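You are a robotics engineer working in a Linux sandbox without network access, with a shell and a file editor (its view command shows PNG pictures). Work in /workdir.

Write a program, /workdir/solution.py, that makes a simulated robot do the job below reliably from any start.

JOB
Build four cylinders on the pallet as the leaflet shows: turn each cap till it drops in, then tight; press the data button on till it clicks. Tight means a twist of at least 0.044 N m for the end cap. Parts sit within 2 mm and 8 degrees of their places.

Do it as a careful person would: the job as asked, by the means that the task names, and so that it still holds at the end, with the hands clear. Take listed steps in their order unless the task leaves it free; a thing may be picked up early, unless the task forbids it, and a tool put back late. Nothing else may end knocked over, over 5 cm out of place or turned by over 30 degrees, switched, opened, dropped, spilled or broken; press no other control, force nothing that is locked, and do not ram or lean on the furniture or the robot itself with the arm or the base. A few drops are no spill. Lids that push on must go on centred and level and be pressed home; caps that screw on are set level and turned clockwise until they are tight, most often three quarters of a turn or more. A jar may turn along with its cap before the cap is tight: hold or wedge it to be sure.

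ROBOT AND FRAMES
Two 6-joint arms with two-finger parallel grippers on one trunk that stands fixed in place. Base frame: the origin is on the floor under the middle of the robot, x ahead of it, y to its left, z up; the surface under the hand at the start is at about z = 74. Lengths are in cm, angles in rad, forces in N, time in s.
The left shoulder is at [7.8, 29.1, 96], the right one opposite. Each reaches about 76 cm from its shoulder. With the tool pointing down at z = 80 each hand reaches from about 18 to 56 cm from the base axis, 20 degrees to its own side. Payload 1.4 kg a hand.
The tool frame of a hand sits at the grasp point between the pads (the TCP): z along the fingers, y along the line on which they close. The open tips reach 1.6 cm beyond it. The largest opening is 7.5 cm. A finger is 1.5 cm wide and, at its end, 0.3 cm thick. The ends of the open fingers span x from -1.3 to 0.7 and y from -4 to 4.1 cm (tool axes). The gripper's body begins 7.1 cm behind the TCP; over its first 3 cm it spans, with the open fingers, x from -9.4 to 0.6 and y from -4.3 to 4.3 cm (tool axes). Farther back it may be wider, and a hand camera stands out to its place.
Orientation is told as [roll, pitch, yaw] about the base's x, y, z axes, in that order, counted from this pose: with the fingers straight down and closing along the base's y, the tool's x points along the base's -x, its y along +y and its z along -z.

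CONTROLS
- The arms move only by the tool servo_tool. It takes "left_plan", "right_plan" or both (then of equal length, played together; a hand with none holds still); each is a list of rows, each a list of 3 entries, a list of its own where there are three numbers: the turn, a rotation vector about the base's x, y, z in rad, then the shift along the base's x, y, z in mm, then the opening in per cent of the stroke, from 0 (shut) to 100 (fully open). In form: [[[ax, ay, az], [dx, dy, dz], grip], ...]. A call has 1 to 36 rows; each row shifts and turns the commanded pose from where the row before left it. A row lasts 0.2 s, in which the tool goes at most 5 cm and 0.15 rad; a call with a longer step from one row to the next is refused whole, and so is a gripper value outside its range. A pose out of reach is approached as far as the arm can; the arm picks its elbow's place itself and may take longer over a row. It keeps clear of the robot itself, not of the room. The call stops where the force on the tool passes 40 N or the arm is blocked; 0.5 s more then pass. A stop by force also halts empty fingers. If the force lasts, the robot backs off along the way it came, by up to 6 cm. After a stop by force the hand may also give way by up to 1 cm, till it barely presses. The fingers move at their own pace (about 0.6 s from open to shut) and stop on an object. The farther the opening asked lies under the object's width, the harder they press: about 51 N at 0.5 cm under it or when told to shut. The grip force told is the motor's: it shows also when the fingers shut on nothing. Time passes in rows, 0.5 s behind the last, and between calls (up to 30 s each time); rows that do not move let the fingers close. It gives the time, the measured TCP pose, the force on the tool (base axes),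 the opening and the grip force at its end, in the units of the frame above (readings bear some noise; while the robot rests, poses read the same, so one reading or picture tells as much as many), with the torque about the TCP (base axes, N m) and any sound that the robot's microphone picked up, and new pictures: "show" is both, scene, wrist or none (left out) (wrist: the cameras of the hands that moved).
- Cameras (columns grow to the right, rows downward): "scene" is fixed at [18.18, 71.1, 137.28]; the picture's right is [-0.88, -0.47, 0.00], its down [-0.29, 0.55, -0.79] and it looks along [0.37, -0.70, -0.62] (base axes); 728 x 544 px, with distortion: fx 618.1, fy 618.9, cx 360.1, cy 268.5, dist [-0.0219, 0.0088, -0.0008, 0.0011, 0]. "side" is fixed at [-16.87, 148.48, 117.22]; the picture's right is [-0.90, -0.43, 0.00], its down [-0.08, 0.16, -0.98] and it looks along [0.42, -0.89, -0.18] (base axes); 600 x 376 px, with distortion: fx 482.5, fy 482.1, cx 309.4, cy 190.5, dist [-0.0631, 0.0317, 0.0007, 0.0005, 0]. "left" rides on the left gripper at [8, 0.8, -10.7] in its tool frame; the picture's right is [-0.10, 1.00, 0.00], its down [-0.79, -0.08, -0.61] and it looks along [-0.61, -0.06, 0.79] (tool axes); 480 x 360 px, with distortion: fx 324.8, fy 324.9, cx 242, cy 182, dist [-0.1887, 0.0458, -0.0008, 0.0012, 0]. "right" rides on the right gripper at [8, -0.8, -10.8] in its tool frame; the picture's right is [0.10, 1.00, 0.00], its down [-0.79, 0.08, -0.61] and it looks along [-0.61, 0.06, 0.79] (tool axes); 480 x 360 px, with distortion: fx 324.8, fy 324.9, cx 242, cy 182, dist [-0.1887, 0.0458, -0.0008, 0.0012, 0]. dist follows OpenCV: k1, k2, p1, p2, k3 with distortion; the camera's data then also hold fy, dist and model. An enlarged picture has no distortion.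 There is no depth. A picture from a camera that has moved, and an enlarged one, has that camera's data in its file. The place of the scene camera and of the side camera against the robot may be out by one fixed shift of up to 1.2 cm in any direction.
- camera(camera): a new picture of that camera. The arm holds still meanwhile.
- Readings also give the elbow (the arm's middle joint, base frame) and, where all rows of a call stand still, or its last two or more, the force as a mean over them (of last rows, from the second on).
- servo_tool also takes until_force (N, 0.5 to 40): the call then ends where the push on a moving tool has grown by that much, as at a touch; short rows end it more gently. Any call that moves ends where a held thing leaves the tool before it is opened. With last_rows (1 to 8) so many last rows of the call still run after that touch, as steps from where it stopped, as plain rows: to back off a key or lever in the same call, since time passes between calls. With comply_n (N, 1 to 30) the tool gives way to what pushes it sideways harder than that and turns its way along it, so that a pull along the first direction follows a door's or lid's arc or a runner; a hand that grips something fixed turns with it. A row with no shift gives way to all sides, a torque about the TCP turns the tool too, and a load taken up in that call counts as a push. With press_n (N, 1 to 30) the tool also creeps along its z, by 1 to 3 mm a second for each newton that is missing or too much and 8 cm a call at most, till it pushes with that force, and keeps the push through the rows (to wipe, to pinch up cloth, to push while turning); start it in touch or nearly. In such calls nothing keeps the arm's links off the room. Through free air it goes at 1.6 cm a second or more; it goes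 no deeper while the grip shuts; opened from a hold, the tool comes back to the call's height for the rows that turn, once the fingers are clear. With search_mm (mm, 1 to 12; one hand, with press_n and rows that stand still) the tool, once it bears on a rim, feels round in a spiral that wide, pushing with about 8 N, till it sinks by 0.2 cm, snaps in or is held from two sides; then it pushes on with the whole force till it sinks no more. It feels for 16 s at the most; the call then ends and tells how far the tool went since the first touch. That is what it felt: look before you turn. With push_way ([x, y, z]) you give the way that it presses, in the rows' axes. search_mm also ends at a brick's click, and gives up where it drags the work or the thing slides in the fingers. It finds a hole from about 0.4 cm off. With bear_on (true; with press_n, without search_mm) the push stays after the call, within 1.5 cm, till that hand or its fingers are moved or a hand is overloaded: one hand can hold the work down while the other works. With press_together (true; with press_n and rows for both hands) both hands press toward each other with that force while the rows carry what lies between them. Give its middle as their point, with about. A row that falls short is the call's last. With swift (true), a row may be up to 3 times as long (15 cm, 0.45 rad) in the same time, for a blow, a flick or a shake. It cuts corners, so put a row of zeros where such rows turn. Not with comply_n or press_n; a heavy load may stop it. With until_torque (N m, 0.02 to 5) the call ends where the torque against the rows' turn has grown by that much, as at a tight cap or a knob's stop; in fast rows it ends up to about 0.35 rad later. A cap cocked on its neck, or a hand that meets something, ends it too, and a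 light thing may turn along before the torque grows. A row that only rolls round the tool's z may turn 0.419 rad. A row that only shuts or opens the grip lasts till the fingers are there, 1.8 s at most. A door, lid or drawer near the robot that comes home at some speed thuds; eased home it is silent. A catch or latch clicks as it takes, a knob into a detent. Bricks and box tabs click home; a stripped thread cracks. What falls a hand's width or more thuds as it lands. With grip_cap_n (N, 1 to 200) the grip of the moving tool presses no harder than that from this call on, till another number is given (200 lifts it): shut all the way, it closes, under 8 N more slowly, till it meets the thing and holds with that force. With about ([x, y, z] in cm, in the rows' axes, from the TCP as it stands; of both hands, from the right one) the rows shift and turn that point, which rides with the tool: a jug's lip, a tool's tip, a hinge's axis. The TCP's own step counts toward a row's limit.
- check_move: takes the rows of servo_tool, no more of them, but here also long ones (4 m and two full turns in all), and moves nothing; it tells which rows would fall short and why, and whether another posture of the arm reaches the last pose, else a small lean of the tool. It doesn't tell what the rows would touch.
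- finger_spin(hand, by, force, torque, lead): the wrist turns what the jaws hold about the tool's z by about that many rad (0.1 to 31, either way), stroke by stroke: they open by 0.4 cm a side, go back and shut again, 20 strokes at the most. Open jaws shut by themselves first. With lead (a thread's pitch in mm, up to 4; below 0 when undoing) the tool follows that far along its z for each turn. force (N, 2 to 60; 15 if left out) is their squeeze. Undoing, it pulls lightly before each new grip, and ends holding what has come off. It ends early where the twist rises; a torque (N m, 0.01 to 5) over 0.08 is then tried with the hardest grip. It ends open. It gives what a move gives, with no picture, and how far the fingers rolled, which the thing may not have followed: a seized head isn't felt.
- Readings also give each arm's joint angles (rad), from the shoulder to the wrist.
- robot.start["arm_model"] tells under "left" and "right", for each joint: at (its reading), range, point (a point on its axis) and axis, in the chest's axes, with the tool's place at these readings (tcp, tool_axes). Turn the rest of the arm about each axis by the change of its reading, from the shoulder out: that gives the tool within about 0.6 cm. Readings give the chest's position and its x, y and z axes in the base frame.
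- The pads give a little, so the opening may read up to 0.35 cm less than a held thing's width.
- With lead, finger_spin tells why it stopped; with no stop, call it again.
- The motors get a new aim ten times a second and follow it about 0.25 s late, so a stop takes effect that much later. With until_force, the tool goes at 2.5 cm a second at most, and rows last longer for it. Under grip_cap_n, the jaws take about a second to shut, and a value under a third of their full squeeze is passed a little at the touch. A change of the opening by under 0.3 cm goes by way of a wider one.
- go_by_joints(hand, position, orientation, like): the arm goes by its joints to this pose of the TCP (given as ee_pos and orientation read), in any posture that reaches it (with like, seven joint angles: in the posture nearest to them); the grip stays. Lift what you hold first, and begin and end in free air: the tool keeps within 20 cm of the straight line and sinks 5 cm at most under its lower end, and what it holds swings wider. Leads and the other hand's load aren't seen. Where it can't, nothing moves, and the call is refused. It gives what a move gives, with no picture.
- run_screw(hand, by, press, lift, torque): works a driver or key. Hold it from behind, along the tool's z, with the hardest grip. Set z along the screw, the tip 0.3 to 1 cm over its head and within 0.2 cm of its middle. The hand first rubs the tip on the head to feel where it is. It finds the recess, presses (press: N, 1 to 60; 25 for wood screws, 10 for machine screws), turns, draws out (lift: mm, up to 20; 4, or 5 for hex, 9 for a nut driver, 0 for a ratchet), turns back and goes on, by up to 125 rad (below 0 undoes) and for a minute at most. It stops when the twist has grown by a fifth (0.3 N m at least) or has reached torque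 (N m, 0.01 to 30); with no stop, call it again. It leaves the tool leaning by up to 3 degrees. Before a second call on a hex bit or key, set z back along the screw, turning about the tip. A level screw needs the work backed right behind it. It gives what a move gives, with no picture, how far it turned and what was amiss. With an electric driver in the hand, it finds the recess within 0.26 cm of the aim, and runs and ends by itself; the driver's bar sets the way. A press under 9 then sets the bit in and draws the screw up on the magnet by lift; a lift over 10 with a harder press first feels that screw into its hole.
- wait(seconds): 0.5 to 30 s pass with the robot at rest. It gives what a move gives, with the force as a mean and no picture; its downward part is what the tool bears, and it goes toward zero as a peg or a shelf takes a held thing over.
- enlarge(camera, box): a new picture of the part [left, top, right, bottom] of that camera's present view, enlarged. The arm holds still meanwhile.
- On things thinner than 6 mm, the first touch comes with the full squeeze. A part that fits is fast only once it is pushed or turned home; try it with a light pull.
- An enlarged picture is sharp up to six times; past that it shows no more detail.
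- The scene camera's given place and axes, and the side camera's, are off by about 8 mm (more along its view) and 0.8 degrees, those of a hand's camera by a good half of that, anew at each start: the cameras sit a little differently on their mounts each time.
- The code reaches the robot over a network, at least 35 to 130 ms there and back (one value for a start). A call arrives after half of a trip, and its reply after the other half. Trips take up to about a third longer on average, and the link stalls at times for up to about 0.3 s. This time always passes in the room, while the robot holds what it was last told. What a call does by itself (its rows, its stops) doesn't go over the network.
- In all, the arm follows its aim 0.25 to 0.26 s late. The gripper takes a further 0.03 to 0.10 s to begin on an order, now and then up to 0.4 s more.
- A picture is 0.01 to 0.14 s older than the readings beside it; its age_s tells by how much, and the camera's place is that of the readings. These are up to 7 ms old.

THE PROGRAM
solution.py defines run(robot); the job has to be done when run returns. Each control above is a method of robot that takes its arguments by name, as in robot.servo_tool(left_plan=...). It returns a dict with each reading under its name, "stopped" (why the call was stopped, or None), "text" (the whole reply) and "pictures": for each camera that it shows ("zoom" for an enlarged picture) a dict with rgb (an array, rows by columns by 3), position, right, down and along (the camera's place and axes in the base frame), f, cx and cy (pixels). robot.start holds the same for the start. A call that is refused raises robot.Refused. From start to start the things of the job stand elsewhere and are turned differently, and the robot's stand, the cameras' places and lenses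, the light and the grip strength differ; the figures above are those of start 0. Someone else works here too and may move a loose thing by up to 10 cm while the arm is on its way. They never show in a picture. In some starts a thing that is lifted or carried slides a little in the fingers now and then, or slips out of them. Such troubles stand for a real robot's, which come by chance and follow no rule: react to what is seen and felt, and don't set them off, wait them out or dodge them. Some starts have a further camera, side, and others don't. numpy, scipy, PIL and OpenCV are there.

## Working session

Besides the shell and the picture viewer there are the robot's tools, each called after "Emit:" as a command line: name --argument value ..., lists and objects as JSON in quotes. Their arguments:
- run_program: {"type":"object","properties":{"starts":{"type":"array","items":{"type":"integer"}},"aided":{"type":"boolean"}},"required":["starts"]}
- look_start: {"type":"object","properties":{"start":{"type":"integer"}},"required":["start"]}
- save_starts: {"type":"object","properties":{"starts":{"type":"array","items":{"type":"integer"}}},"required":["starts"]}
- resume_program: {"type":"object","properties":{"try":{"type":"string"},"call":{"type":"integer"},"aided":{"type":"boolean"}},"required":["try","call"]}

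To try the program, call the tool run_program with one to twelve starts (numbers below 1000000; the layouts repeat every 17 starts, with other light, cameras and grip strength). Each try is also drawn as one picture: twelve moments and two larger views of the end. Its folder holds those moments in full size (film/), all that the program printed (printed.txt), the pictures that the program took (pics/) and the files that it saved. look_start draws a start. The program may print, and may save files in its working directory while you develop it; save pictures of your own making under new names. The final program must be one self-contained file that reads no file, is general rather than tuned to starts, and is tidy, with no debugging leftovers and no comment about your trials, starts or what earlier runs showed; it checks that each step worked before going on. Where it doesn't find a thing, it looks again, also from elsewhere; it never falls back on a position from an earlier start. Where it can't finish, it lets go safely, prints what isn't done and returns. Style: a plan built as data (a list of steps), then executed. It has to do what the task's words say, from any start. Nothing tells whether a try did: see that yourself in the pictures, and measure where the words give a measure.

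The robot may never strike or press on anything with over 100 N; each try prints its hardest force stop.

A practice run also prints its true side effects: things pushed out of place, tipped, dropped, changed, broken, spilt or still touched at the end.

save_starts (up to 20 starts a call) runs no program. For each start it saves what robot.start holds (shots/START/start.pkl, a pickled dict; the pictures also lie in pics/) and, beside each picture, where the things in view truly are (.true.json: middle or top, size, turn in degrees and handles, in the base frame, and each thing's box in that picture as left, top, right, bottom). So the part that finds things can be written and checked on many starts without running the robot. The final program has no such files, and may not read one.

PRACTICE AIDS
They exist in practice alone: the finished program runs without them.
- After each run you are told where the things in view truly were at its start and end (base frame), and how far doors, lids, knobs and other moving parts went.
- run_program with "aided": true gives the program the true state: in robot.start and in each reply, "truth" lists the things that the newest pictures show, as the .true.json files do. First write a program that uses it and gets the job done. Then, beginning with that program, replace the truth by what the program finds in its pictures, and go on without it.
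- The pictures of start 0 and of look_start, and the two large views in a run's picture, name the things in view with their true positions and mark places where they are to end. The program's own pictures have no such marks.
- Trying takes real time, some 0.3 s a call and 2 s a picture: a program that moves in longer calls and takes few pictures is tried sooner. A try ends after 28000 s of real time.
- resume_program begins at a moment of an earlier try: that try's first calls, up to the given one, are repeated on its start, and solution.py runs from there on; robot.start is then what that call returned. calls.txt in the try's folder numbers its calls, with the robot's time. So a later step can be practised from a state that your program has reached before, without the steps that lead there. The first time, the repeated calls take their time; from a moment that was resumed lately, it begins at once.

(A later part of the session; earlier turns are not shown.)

```bash
cd /workdir; ls; ls runs | tail -30; wc -l src/*.py dev.py xlib.py x4.py; cat src/a_base.py
```

```text
an1.py
build.py
dev.py
e1.py
e2.py
e3.py
e4.py
e5.py
explib.py
fit0.py
geo1.py
geo2.py
geo3.py
geo4.py
kin.py
mont.py
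offline.py
pics
runs
shots
showlog.py
solution.py
src
start0
t1.py
t2.py
t3.py
t4.py
view
vis0.py
x.py
x1.py
x2.py
x3.py
x4.py
xlib.py
002_start0
003_start9
004_start1
004_start15
004_start8
004_start9
005_start8
006_start9
007_start9
008_start6
009_start1
010_start1
011_start1
012_start1
013_start1
014_start1
015_start1
016_start1
017_start1
018_start1
019_start1
020_start1
021_start1
  306 src/a_base.py
  371 src/b_vision.py
  146 src/c_hand.py
   79 dev.py
   74 xlib.py
   23 x4.py
  999 total
"""Builds four cylinders on the workpiece pallet, in the order of the leaflet.

Every part and the pallet are found by fitting their outlines to enlarged pictures. The arms'
readings are only good for coarse moves, so each grasp and each fit is steered by the hand's own
camera, which sees the fingers, the held part and its place in one picture.

Lengths are in cm, angles in rad, in the robot's base frame.
"""
import itertools
from dataclasses import dataclass, field

import cv2
import numpy as np
from scipy.ndimage import gaussian_filter1d
from scipy.spatial import ConvexHull
from scipy.spatial.transform import Rotation

PI = np.pi
UP = np.array([0.0, 0.0, 1.0])
DOWNWARD = np.diag([-1.0, 1.0, -1.0])      # the tool's axes with the fingers straight down
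TABLE = 74.0
CRUISE = 86.5                              # the height at which the hands travel
WORK_AREA = ((16.5, 80.0), (-50.0, 50.0))

# The pallet, in its own frame: the origin is the foot of the pin, the label lies toward +x.
PLATE = 78.12
PLATE_HALF = (5.53, 8.2)
PLATE_CORNER = 0.98
LABEL = ((4.04, 5.53), (-1.885, 2.7))
POCKETS = ((3.29, 5.5), (-3.29, -5.5), (3.29, -5.5), (-3.29, 5.5))
POCKET_RADIUS = 2.047
POCKET_DEPTH = 0.68
PIN_HEIGHT = 0.78
PIN = len(POCKETS)                         # the pin counts as the fifth place

# The hand, in the tool frame.
STROKE = 7.5
TIP_Z, TIP_NEAR, TIP_FAR = 1.6, 0.55, -0.65

# What the colour does across an edge, going outward: a gradient in RGB, or ANY.
ANY = np.zeros(3)
LIGHTER = np.full(3, 0.5)
DARKER = -LIGHTER


class Trouble(Exception):
    """A step did not go as it should."""


# ------------------------------------------------------------------------------------ geometry

def unit(v):
    return v / np.maximum(np.linalg.norm(v, axis=-1, keepdims=True), 1e-9)


def norm(v):
    return float(np.linalg.norm(v))


def wrap(angle):
    return (angle + PI) % (2 * PI) - PI


def rot(vector):
    return cv2.Rodrigues(np.asarray(vector, float))[0]


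def rotvec(matrix):
    return Rotation.from_matrix(matrix).as_rotvec()


def heading(angle):
    return np.array([np.cos(angle), np.sin(angle), 0.0])


def bearing(v):
    return float(np.arctan2(v[1], v[0]))


def turn_onto(a, b):
    """The shortest rotation that takes the direction a to the direction b."""
    axis = np.cross(a, b)
    return rot(unit(axis) * np.arctan2(norm(axis), a @ b))


def tool_axes(yaw, lean):
    """Fingers that close level and point down, leaning away from the robot toward the yaw."""
    return rot(UP * yaw) @ rot([0.0, -lean, 0.0]) @ DOWNWARD


def yaw_and_lean(axes):
    yaw = bearing(np.cross(axes[:, 1], UP))
    return yaw, float(np.arctan2(axes[:, 2] @ heading(yaw), -axes[2, 2]))


class Pose:
    """A rigid transform; `@` chains poses or maps points."""

    def __init__(self, p=(0.0, 0.0, 0.0), R=None):
        self.p = np.array(p, float)
        self.R = np.eye(3) if R is None else np.array(R, float)

    def __matmul__(self, other):
        if isinstance(other, Pose):
            return Pose(self.p + self.R @ other.p, self.R @ other.R)
        return np.asarray(other, float) @ self.R.T + self.p

    def inv(self):
        return Pose(-self.p @ self.R, self.R.T)

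    def shifted(self, by):
        return Pose(self.p + by, self.R)

    def turned(self, rotation, about):
        return Pose(about + rotation @ (self.p - about), rotation @ self.R)

    @property
    def axis(self):
        return self.R[:, 2]

    @property
    def tilt(self):
        return float(np.arccos(np.clip(self.R[2, 2], -1.0, 1.0)))


def circle(radius, z, count=12):
    angles = np.arange(count) * 2 * PI / count
    return np.stack([radius * np.cos(angles), radius * np.sin(angles), np.full(count, z)], 1)


def solid(points, margin=0.0):
    """The convex hull of the points, as rows [n, d] with n.x + d <= 0 inside."""
    planes = np.unique(ConvexHull(points).equations.round(5), axis=0)
    return planes - [0.0, 0.0, 0.0, margin]


def drum(pose, radius, low, high):
    """A cylinder about the pose's axis, as a solid."""
    normals = np.vstack([circle(1.0, 0.0, 16), UP, -UP]) @ pose.R.T
    reach = np.r_[np.full(16, radius), high, -low]
    return np.column_stack([normals, -normals @ pose.p - reach])


def hidden(points, eye, solids):
    """Which of the points lie behind or inside one of the solids, seen from the eye."""
    result = np.zeros(len(points), bool)
    for planes in solids:
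        outside = points @ planes[:, :3].T + planes[:, 3]
        slope = (eye - points) @ planes[:, :3].T
        crossing = -outside / np.where(np.abs(slope) < 1e-9, 1e-9, slope)
        enters = np.where(slope < 0, crossing, 0.0).max(1).clip(0.0)
        leaves = np.where(slope >= 0, crossing, 1.0).min(1).clip(None, 1.0)
        result |= enters < leaves
    return result


# ------------------------------------------------------------------------------------ outlines
# An outline is an array of samples [point, tangent, outward, cue] in the thing's own frame.

def arc(radius, z, cue, middle=0.0, half=PI, centre=(0.0, 0.0)):
    count = max(8, int(half / PI * (20 + 16 * radius)))
    angles = middle + half * ((2 * np.arange(count) + 1) / count - 1)
    outward = np.stack([np.cos(angles), np.sin(angles), np.zeros(count)], 1)
    return np.hstack([np.r_[centre, z] + radius * outward, np.cross(UP, outward), outward,
                      np.tile(cue, (count, 1))])


def segment(a, b, outward, cue, count=10):
    a, b = np.array(a, float), np.array(b, float)
    points = a + (np.arange(count)[:, None] + 0.5) / count * (b - a)
    return np.hstack([points, np.tile(np.r_[unit(b - a), outward, cue], (count, 1))])


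def round_outline(edges, eye, centre=(0.0, 0.0, 0.0)):
    """The outline of a turned part; its near and far arcs and its flanks face the eye."""
    centre = np.array(centre, float)
    toward = bearing(eye - centre)
    pieces = []
    for where, radius, z, cue in edges:
        spread = np.arccos(min(radius / max(norm((eye - centre)[:2]), 1e-3), 0.95))
        if where == "flanks":
            for outward in (heading(toward + spread), heading(toward - spread)):
                pieces.append(segment(radius * outward + UP * z[0], radius * outward + UP * z[1],
                                      outward, cue, int(4 + 4 * (z[1] - z[0]))))
        else:
            middle, half = {"ring": (0.0, PI), "near": (toward, 0.92 * spread),
                            "far": (toward + PI, 0.97 * (PI - spread))}[where]
            pieces.append(arc(radius, z, cue, middle, half))
    outline = np.vstack(pieces)
    outline[:, :3] += centre
    return outline


def coil_outline(count=160):
    """The spring's wire: three and a half rising turns, and a level half turn at either end."""
    turns = np.linspace(0.0, 4.5, count)
    outward = np.stack([np.cos(2 * PI * turns), np.sin(2 * PI * turns), np.zeros(count)], 1)
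    points = 0.705 * outward + np.outer(np.interp(turns, [0.5, 4.0], [0.04, 1.56]), UP)
    return np.hstack([points, unit(np.gradient(points, axis=0)), outward, np.zeros((count, 3))])


def pallet_outline(filled, eye):
    """The plate, its label, and each pocket or what stands in it."""
    (hx, hy), corner = PLATE_HALF, PLATE_CORNER
    pieces = []
    for s in (1, -1):
        pieces.append(segment([s * hx, corner - hy, 0], [s * hx, hy - corner, 0], [s, 0, 0], ANY, 30))
        pieces.append(segment([corner - hx, s * hy, 0], [hx - corner, s * hy, 0], [0, s, 0], ANY, 20))
        for t in (1, -1):
            pieces.append(segment([s * hx, t * (hy - corner), 0], [s * (hx - corner), t * hy, 0],
                                  [s, t, 0], ANY, 5))
    for centre, parts in zip(POCKETS, filled):
        if not parts:
            pieces.append(arc(POCKET_RADIUS, 0.0, LIGHTER, centre=centre))
            continue
        edges = [("near", 2.02, POCKET_DEPTH, ANY), ("flanks", 2.0, (0.8, 2.3), ANY)]
        edges += ([("ring", 1.98, 2.78, DARKER)] if parts[-1] is CAP
                  else [("far", 1.98, 2.5, ANY), ("ring", 1.25, 2.3, DARKER)])
        pieces.append(round_outline(edges, eye, np.r_[centre, -POCKET_DEPTH]))
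    return np.vstack(pieces)


def pallet_solids(pose, filled):
    """What stands on the pallet and hides its edges."""
    solids = [drum(pose @ Pose(np.r_[centre, 0.0]), 1.88, 0.0, 2.2 if parts[-1] is CAP else 1.7)
              for centre, parts in zip(POCKETS, filled) if parts]
    return solids + [drum(pose, 1.2, 0.0, 1.5)] * bool(filled[PIN])


def finger_corners(side, width):
    """One finger, as the corners of a convex body in the tool frame."""
    corners = np.array([[TIP_NEAR, 0, TIP_Z], [TIP_FAR, 0, TIP_Z], [TIP_NEAR, 0.29, TIP_Z],
                        [TIP_FAR, 0.25, TIP_Z], [0.6, 0.76, -1.1], [-3.1, 0.3, -1.1],
                        [0.6, 0, -1.1], [-3.1, 0, -1.1]])
    root = np.array([[0.7, 0, -6.4], [0.7, 2.9, -6.4], [-8.0, 0, -6.4], [-8.0, 1.5, -6.4]])
    return [(body + [0, width / 2, 0]) * [1, side, 1]
            for body in (corners, np.vstack([corners[4:], root]))]


def finger_outline(width):
    pieces = []
    for s in (1, -1):
        y = s * width / 2
        tip, knee, root = (np.array(corner) for corner in (
            [TIP_NEAR, y + s * 0.29, TIP_Z], [0.6, y + s * 0.76, -1.1], [0.65, y + s * 1.76, -3.5]))
        pieces += [segment(tip + 0.1 * (knee - tip), knee + 0.1 * (tip - knee), [0, s, 0], LIGHTER, 16),
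                   segment(knee + 0.1 * (root - knee), root, [0, s, 0], LIGHTER, 16),
                   segment([TIP_NEAR, y + s * 0.05, TIP_Z], [TIP_NEAR, y + s * 0.22, TIP_Z], UP, LIGHTER, 5)]
    return np.vstack(pieces)


# --------------------------------------------------------------------------------------- parts

SIZES = {'wide-bore barrel': 0.98, 'narrow-bore barrel': 0.98, 'large piston': 0.98, 'small piston': 0.98, 'end cap': 0.99, 'spring': 0.99, 'data button': 0.99}


@dataclass(eq=False)
class Kind:
    """A kind of part. Its own frame lies in the middle of its underside."""
    name: str
    radius: float
    height: float
    width: float               # between the fingers
    bite: float                # how far the fingertips reach below its top
    squeeze: float             # N
    hue: tuple = None          # degrees
    edges: tuple = ()          # (where, radius, z, cue); none for the coil
    bodies: tuple = ()         # (radius, low, high) of what hides its own edges
    pallor: float = 0.4        # the least saturation of its colour
    foot: float = 0.0          # the height from which it has its full radius

    def outline(self, eye):
        outline = round_outline(self.edges, eye) if self.edges else coil_outline()
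        outline[:, :3] *= SIZES.get(self.name, 1.0)
        return outline

    def solids(self, pose):
        return [drum(pose, *body) for body in self.bodies]

    def hull(self, pose, margin=0.0):
        return drum(pose, self.radius + margin, self.foot - margin, self.height + margin)


def barrel(name, hue, bore, boss, pallor):
    return Kind(name, 2.0, 2.5, 4.0, 1.2, 25.0, hue, pallor=pallor, edges=(
        ("flanks", 2.0, (0.2, 2.3), ANY), ("near", 2.0, 0.03, ANY), ("far", 1.99, 2.5, ANY),
        ("near", 2.0, 2.46, ANY), ("ring", boss, 2.31, DARKER), ("ring", bore, 2.28, LIGHTER)))


def piston(name, hue, radius):
    return Kind(name, radius, 2.2, 0.82, 0.75, 15.0, hue, bodies=((0.36, 0.5, 2.1),), edges=(
        ("flanks", 0.41, (0.7, 2.0), ANY), ("near", radius, 0.02, ANY), ("far", radius, 0.42, ANY),
        ("ring", 0.159, 2.2, ANY), ("far", 0.352, 2.2, ANY)))


WIDE_BARREL = barrel("wide-bore barrel", (13, 31), 1.045, 1.274, 0.5)
NARROW_BARREL = barrel("narrow-bore barrel", (112, 162), 0.836, 1.224, 0.33)
LARGE_PISTON = piston("large piston", (-14, 11), 1.0)
SMALL_PISTON = piston("small piston", (30, 50), 0.8)
SPRING = Kind("spring", 0.75, 1.6, 1.5, 0.7, 8.0, (29, 50), pallor=0.17)
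BUTTON = Kind("data button", 1.1, 1.33, 2.2, 0.8, 40.0, (46, 66), edges=(
    ("flanks", 1.1, (0.2, 1.1), ANY), ("near", 1.1, 0.02, ANY), ("far", 1.1, 1.22, ANY),
    ("ring", 0.6, 1.33, DARKER), ("ring", 0.696, 1.33, LIGHTER)))
CAP = Kind("end cap", 2.0, 0.8, 4.0, 0.3, 25.0, foot=0.52, edges=(
    ("ring", 2.003, 0.8, DARKER), ("near", 2.0, 0.5, ANY), ("ring", 0.464, 0.8, LIGHTER)))
KINDS = (BUTTON, WIDE_BARREL, NARROW_BARREL, LARGE_PISTON, SMALL_PISTON, SPRING, CAP)
```

```bash
cd /workdir; cat src/b_vision.py
```

```text
# -------------------------------------------------------------------------------------- seeing

class Shot:
    """An enlarged picture, which has no distortion, and the pose of the camera that took it."""

    def __init__(self, picture, camera):
        self.rgb = np.asarray(picture["rgb"], np.float32)
        self.camera = camera
        self.f = float(picture["f"])
        self.centre = np.array([picture["cx"], picture["cy"]], float)
        self.size = np.array(self.rgb.shape[1::-1])
        self.tones = None

    def project(self, points):
        seen = (np.asarray(points, float) - self.camera.p) @ self.camera.R
        return seen[..., :2] / np.maximum(seen[..., 2:], 1e-3) * self.f + self.centre

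    def on_plane(self, pixel, z):
        """The point at height z that shows at the pixel; far away if the ray does not sink."""
        ray = self.camera.R @ np.r_[(np.asarray(pixel) - self.centre) / self.f, 1.0]
        return self.camera.p + ray * (z - self.camera.p[2]) / min(ray[2], -1e-3)

    def scale(self, point):
        """Pixels to the cm at the point."""
        return self.f / max((point - self.camera.p) @ self.camera.axis, 1.0)

    def shows(self, pixels, margin=4.0):
        return ((pixels > margin) & (pixels < self.size - 1 - margin)).all(-1)

    def colours(self):
        """Hue (degrees, -60 to 300), saturation and value, with the colour cast taken out."""
        if self.tones is None:
            rgb = cv2.GaussianBlur(self.rgb, (0, 0), 0.7)
            few = rgb[::4, ::4].reshape(-1, 3)
            grey = few[(np.ptp(few, axis=1) < 0.16 * few.max(1)) & (few.max(1) > 90)]
            if len(grey) > 200:
                cast = np.median(grey, 0)
                rgb = rgb * np.clip(cast.mean() / cast, 0.94, 1.06).astype(np.float32)
            hue, saturation, value = cv2.split(cv2.cvtColor(rgb, cv2.COLOR_RGB2HSV))
            self.tones = (hue + 60) % 360 - 60, saturation, value
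        return self.tones

    def wire(self, point):
        """A picture in which brass wire near the point stands out as ridges."""
        hue, saturation, _ = self.colours()
        brass = 100 * np.exp(-((hue - 40) / 12) ** 4) * np.clip(saturation / 0.45, 0, 1) ** 2
        thick = max(0.028 * self.scale(point), 0.7)
        return cv2.GaussianBlur(brass, (0, 0), thick) - cv2.GaussianBlur(brass, (0, 0), 2.5 * thick)

    def from_above(self, xs, ys, z):
        """The picture laid flat on a level plane: rows along x, columns along y."""
        grid = np.stack(np.broadcast_arrays(xs[:, None], ys[None, :], z), -1)
        pixels = self.project(grid)
        return sample(self.rgb, pixels), self.shows(pixels)


def sample(image, pixels):
    pixels = np.clip(pixels, -1e4, 1e4).astype(np.float32)
    return cv2.remap(image, pixels[..., 0], pixels[..., 1], cv2.INTER_LINEAR,
                     borderMode=cv2.BORDER_REPLICATE)


def visible_part(shot, outline, pose, solids):
    """The samples that the shot shows: their points, pixels, outward normals and cues."""
    points = pose @ outline[:, :3]
    pixels = shot.project(points)
    along = unit(shot.project(points + 0.01 * outline[:, 3:6] @ pose.R.T) - pixels)
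    normals = along[:, ::-1] * [1, -1]
    outward = shot.project(points + 0.01 * outline[:, 6:9] @ pose.R.T) - pixels
    normals *= np.where((outward * normals).sum(1) < 0, -1, 1)[:, None]
    keep = shot.shows(pixels) & ~hidden(points, shot.camera.p, solids)
    return points[keep], pixels[keep], normals[keep], outline[keep, 9:]


def edge_strength(gradient, cues):
    """How well colour gradients [sample, place, rgb] match the samples' cues."""
    return np.where(cues.any(1)[:, None], (gradient * cues[:, None]).sum(2),
                    0.8 * np.linalg.norm(gradient, axis=2))


def nearest_edges(image, pixels, normals, cues, reach):
    """How far along each normal the best edge (in a grey picture: ridge) lies; NaN for none."""
    steps = np.arange(-np.ceil(reach) - 3, np.ceil(reach) + 3.1, 0.5)
    across = pixels[:, None] + steps[None, :, None] * normals[:, None]
    along = (normals[:, ::-1] * [1, -1])[:, None]
    profile = sum(sample(image, across + k * along) for k in (-1.5, 0.0, 1.5)) / 3
    if image.ndim == 2:
        strength = gaussian_filter1d(profile, 1.5, axis=1)
    else:
        strength = edge_strength(2 * gaussian_filter1d(profile, 2.0, axis=1, order=1), cues)
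    before, here, after = strength[:, :-2], strength[:, 1:-1], strength[:, 2:]
    steps = steps[1:-1]
    peak = (here >= before) & (here > after) & (here > 1.6) & (np.abs(steps) <= reach)
    score = np.where(peak, np.sqrt(np.abs(here)) * np.exp(-1.5 * (steps / reach) ** 2), 0.0)
    best = np.arange(len(pixels)), score.argmax(1)
    bend = np.minimum(before[best] - 2 * here[best] + after[best], -1e-6)
    found = steps[best[1]] + 0.25 * (before[best] - after[best]) / bend
    return np.where(score[best] > 0, found, np.nan)


@dataclass
class Match:
    """A fitted pose; `quality` is the share of the visible outline that lies on edges."""
    pose: Pose
    quality: float = 0.0
    samples: int = 0

    def good(self, least=0.55):
        return self.quality >= least and self.samples >= 25


def fit(views, start, prior, spread, reach):
    """Pulls outlines onto the edges in pictures.

    A view is (shot, image, outline_for(eye), solids_for(pose)). The pose is kept near the prior
    by `spread`: three lengths and three angles in the thing's own axes. `reach` is in cm.
    """
    pose, weight = start, np.asarray(spread, float) ** -2
    for share in (1.0, 1.0, 0.6, 0.4, 0.25, 0.0, 0.0, None):
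        rows, misses, reaches = [], [], []
        for shot, image, outline_for, solids_for in views:
            points, pixels, normals, cues = visible_part(
                shot, outline_for(pose.inv() @ shot.camera.p), pose, solids_for(pose))
            if len(points) < 8:
                continue
            span = max(2.5, max((share or 0.0) * reach, 0.04) * shot.scale(pose.p))
            motions = [np.broadcast_to(a, points.shape) for a in pose.R.T]
            motions += [np.cross(a, points - pose.p) for a in pose.R.T]
            rows.append(np.stack([((shot.project(points + 1e-3 * m) - pixels) * normals).sum(1)
                                  for m in motions], 1) * 1e3)
            misses.append(nearest_edges(image, pixels, normals, cues, span))
            reaches.append(np.full(len(points), span))
        if not rows:
            return Match(start)
        slopes, miss, span = np.vstack(rows), np.concatenate(misses), np.concatenate(reaches)
        found, miss = np.isfinite(miss), np.nan_to_num(miss)
        if share is None:
            return Match(pose, float((found & (np.abs(miss) < 0.45 * span)).mean()), len(miss))
        off = np.r_[(pose.p - prior.p) @ pose.R, rotvec(prior.R.T @ pose.R)]
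        step = np.zeros(6)
        for tight in (1.0, 0.5, 0.33, 0.25):
            noise = np.maximum(tight * span, 0.7)
            trust = found / (1 + ((miss - slopes @ step) / noise) ** 2) ** 2 / noise ** 2
            trust *= min(1.0, 120 / len(miss))
            step = np.linalg.solve(slopes.T @ (slopes * trust[:, None]) + np.diag(weight),
                                   slopes.T @ (trust * miss) - weight * off)
        pose = pose @ Pose(step[:3], rot(step[3:]))


def best_shift(shot, image, outline, pose, solids, radius):
    """Slides the outline over the picture; returns its best score and the pose that goes with it."""
    _, pixels, normals, cues = visible_part(shot, outline, pose, solids)
    if len(pixels) < 8:
        return 0.0, pose
    scale = shot.scale(pose.p)
    pace = max(1.0, 0.035 * scale, radius * scale / 22)
    steps = np.arange(-np.ceil(radius * scale / pace), np.ceil(radius * scale / pace) + 1) * pace
    shifts = np.stack(np.meshgrid(steps, steps), -1).reshape(-1, 2)
    places = pixels[:, None] + shifts[None]
    if image.ndim == 2:
        strength = sample(image, places)
    else:
        soft = cv2.GaussianBlur(image, (0, 0), 0.6 * pace)
        aside = pace * normals[:, None]
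        strength = edge_strength(sample(soft, places + aside) - sample(soft, places - aside), cues)
    score = (strength / (np.abs(strength) + 14.0)).mean(0)
    score -= 0.03 * (shifts ** 2).sum(1) / steps[-1] ** 2
    return float(score.max()), pose.shifted(shot.camera.R[:, :2] @ shifts[score.argmax()] / scale)


def fit_part(shot, kind, guess, spread, radius, solids=()):
    """Fits a part that lies within `radius` of the guess, as the shot sees it."""
    image = shot.rgb if kind.edges else shot.wire(guess.p)
    spins = [0.0] if kind.edges or radius < 0.25 else np.arange(12) * PI / 6
    outline = kind.outline(guess.inv() @ shot.camera.p)
    starts = [best_shift(shot, image, outline, guess @ Pose(R=rot(UP * spin)),
                         kind.solids(guess) + list(solids), radius) for spin in spins]
    view = shot, image, kind.outline, lambda pose: kind.solids(pose) + list(solids)
    matches = [fit([view], start, Pose(guess.p, start.R), spread, 0.14 if kind.edges else 0.1)
               for _, start in sorted(starts, key=lambda s: -s[0])[:3]]
    return max(matches, key=lambda match: match.quality)


def fit_pallet(shots, filled, guess, spread, reach, solids=()):
    views = [(shot, shot.rgb, lambda eye: pallet_outline(filled, eye),
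              lambda pose: pallet_solids(pose, filled) + list(solids)) for shot in shots]
    return fit(views, guess, guess, spread, reach)


def ring_scores(shot, xs, ys, z, radius, cue):
    """For each point of a level plane, how much of a circle about it is an edge (0 to 1).

    The cue is 1 where the outside is the lighter, -1 where it is the darker, 0 for any change.
    """
    pace = xs[1] - xs[0]
    flat, shown = shot.from_above(xs, ys, z)
    flat = cv2.GaussianBlur(flat, (0, 0), 0.9)
    slope = cv2.Sobel(flat, -1, 0, 1) + 1j * cv2.Sobel(flat, -1, 1, 0)
    slope = slope.mean(2) if cue else (slope ** 2).mean(2)
    slope *= shown / (np.abs(slope) + (14.0 if cue else 400.0))
    offsets = np.arange(-int(radius / pace) - 3, int(radius / pace) + 4) * pace
    around = offsets[:, None] + 1j * offsets[None, :]
    band = np.exp(-((np.abs(around) - radius) / pace) ** 2)
    kernel = band / band.sum() * np.exp(1j * np.angle(around) * (1 if cue else 2)) * (cue or 1)
    return sum(cv2.filter2D(part(slope).astype(np.float32), -1, part(kernel).astype(np.float32),
                            borderType=cv2.BORDER_CONSTANT) for part in (np.real, np.imag))


def peaks(scores, apart, least, most):
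    """The places of the highest local maxima."""
    top = (scores >= cv2.dilate(scores, np.ones((apart, apart)))) & (scores > least)
    places = np.argwhere(top)
    chosen = []
    for place in places[np.argsort(-scores[top])]:
        if all(np.abs(place - other).max() > apart // 2 for other in chosen):
            chosen.append(place)
        if len(chosen) == most:
            break
    return chosen


def pallet_candidates(shot, filled, area, most=4):
    """Poses within the area at which the four pockets, or what is in them, match the picture."""
    pace, rim = 0.15, 60
    xs, ys = (np.arange(low - rim * pace, high + rim * pace, pace) for low, high in area)
    looks = [(PLATE, POCKET_RADIUS, 1) if not parts
             else (PLATE - POCKET_DEPTH + 2.8, 2.0, -1) if parts[-1] is CAP
             else (PLATE - POCKET_DEPTH + 2.5, 1.95, 0) for parts in filled[:PIN]]
    rings = {}
    for look in set(looks):
        scores = ring_scores(shot, xs, ys, *look)
        rings[look] = cv2.dilate(scores, np.ones((5, 5))) + 0.2 * cv2.blur(scores, (3, 3))
    best = np.full((len(xs) - 2 * rim, len(ys) - 2 * rim), -9.0, np.float32)
    yaws = np.zeros_like(best)
    for yaw in np.arange(0.0, 2 * PI, 0.04):
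        total = 0.0
        for look, centre in zip(looks, POCKETS):
            i, j = (rim + (rot(UP * yaw) @ np.r_[centre, 0.0])[:2] / pace).round().astype(int)
            total = total + rings[look][i:i + best.shape[0], j:j + best.shape[1]]
        yaws[total > best] = yaw
        best = np.maximum(best, total)
    return [Pose([xs[i + rim], ys[j + rim], PLATE], rot(UP * yaws[i, j]))
            for i, j in peaks(best, 13, 0.7, most)]


def in_work_area(point):
    return all(low < value < high for value, (low, high) in zip(point, WORK_AREA))


def cap_candidates(shot, area):
    pace = 0.1
    xs, ys = (np.arange(low - 2.5, high + 2.5, pace) for low, high in area)
    z = TABLE + CAP.height
    rims = cv2.dilate(ring_scores(shot, xs, ys, z, 1.97, -1), np.ones((3, 3)))
    holes = cv2.dilate(ring_scores(shot, xs, ys, z, 0.45, 1), np.ones((5, 5)))
    return [np.array([xs[i], ys[j], TABLE]) for i, j in peaks(np.minimum(rims, holes), 25, 0.33, 8)]


def candidates(shot, kind, area=WORK_AREA):
    """Places on the table within the area where the picture suggests a part of this kind."""
    if kind is CAP:
        return cap_candidates(shot, area)
    hue, saturation, value = shot.colours()
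    mask = ((hue > kind.hue[0]) & (hue < kind.hue[1]) & (saturation > kind.pallor)
            & (value * saturation > 14)).astype(np.uint8)
    middle = TABLE + 0.45 * kind.height
    scale = shot.scale(shot.on_plane(shot.size * [0.5, 0.3], middle))
    gap = int((0.6 if kind is SPRING else 0.25) * scale) * 2 + 1
    mask = cv2.morphologyEx(mask, cv2.MORPH_CLOSE, cv2.getStructuringElement(cv2.MORPH_ELLIPSE, (gap, gap)))
    if kind in (BUTTON, SPRING):       # their colour is near that of the tape on the table
        depth = cv2.distanceTransform(mask, cv2.DIST_L2, 5)
        spots = [(place[::-1], depth[tuple(place)] ** 2 * PI)
                 for place in peaks(depth, int(kind.radius * scale) * 2 + 1, 0.3 * kind.radius * scale, 30)]
    else:
        _, _, stats, centres = cv2.connectedComponentsWithStats(mask)
        spots = zip(centres[1:], stats[1:, cv2.CC_STAT_AREA])
    places = []
    for pixel, size in spots:
        point = shot.on_plane(pixel, middle)
        share = size / (PI * (kind.radius * shot.scale(point)) ** 2)
        if ((0.5 if kind is BUTTON else 0.3) < share < 2.8
                and all(low < value < high for value, (low, high) in zip(point, area))):
            places.append(np.r_[point[:2], TABLE])
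    return places


def has_its_colour(shot, kind, pose):
    """Whether the part's top, where it is fitted, has the colour of its kind."""
    if kind is SPRING:
        points = coil_outline()[:, :3]
    else:
        radius, z = {CAP: (1.2, 0.8), BUTTON: (0.85, 1.33), WIDE_BARREL: (1.87, 2.5),
                     NARROW_BARREL: (1.87, 2.5)}.get(kind, (0.7 * kind.radius, 0.42))
        points = circle(radius, z, 24)
    pixels = shot.project(pose @ points)[None]
    hue, saturation, value = (sample(tone, pixels)[0] for tone in shot.colours())
    if kind is CAP:
        around = sample(shot.colours()[2], shot.project(pose @ circle(2.9, 0.0, 24))[None])
        return bool(np.median(saturation) < 0.2 and np.median(value) > np.percentile(around, 40))
    return bool(((hue > kind.hue[0] - 3) & (hue < kind.hue[1] + 3)
                 & (saturation > 0.8 * kind.pallor)).mean() > 0.45)


class Eye:
    """A camera that takes enlarged pictures. Its pose is put right by level things that it sees."""

    def __init__(self, robot, name):
        picture = robot.start["pictures"][name]
        self.robot, self.name = robot, name
        u, _, v = np.linalg.svd(np.array([picture[a] for a in ("right", "down", "along")]).T)
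        self.camera = Pose(picture["position"], u @ v)
        self.f = float(picture["f"])
        self.centre = np.array([picture["cx"], picture["cy"]], float)
        self.bulge = np.array(picture.get("dist", np.zeros(2)))[:2]
        self.size = np.array(np.shape(picture["rgb"])[1::-1], float)

    def enlarge(self, middle, width):
        half = self.size / 2 * np.clip(width / self.size[0], 1 / 6, 1.0)
        middle = np.clip(middle, half, self.size - half)
        box = [int(round(value)) for value in np.r_[middle - half, middle + half]]
        return Shot(self.robot.enlarge(camera=self.name, box=box)["pictures"]["zoom"], self.camera)

    def pixel(self, point):
        seen = self.camera.inv() @ point
        flat = seen[:2] / max(seen[2], 1.0)
        square = min(flat @ flat, 1.5)
        return self.centre + self.f * flat * (1 + self.bulge[0] * square + self.bulge[1] * square ** 2)

    def look(self, point=None, span=None):
        """The whole view, or the part of it that is `span` cm wide about the point."""
        if point is None:
            return self.enlarge(self.size / 2, self.size[0])
        return self.enlarge(self.pixel(point), span * self.f / norm(point - self.camera.p))

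    def solids(self):
        """What of the robot itself hides the view."""
        return []

    def level(self, seen, z):
        """Takes note that a thing seen at this pose stands upright at z; returns its true pose."""
        turn = turn_onto(seen.axis, UP)
        change = Pose().turned(turn, seen.p).shifted(UP * (z - seen.p[2]))
        self.camera = change @ self.camera
        return change @ seen

    def find_pallet(self, shot, filled, area):
        """The best match of the pallet within the area."""
        best = Match(Pose())
        for guess in pallet_candidates(shot, filled, area):
            close = self.look(guess.p, 27.0) if shot.scale(guess.p) < 12 else shot
            for _ in range(2):
                match = fit_pallet([close], filled, guess, [1, 1, 1.5, 0.06, 0.06, 0.06], 0.45, self.solids())
                guess = match.pose
            if match.samples > 80 and match.quality > best.quality:
                best = match
            if best.good(0.6):
                break
        return best

    def examine(self, shot, kind, place, slack):
        """The match of a part that stands about at this place on the table, or None."""
        if shot.scale(place) < 24 / kind.radius or not shot.shows(shot.project(place), 2.5 * shot.scale(place)):
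            shot = self.look(place + UP * kind.height / 2, 3.5 + 2.6 * kind.radius)
        match = fit_part(shot, kind, Pose(place), [slack, slack, slack, 0.04, 0.04, 1.0], 0.6, self.solids())
        if not match.good(0.75):
            again = fit_part(shot, kind, match.pose, [slack, slack, slack, 0.04, 0.04, 1.0], 0.3, self.solids())
            match = max(match, again, key=lambda m: m.quality)
        upright = match.pose.tilt < 0.15 and abs(match.pose.p[2] - TABLE) < 2 * slack
        return match if match.good() and upright and has_its_colour(shot, kind, match.pose) else None
```

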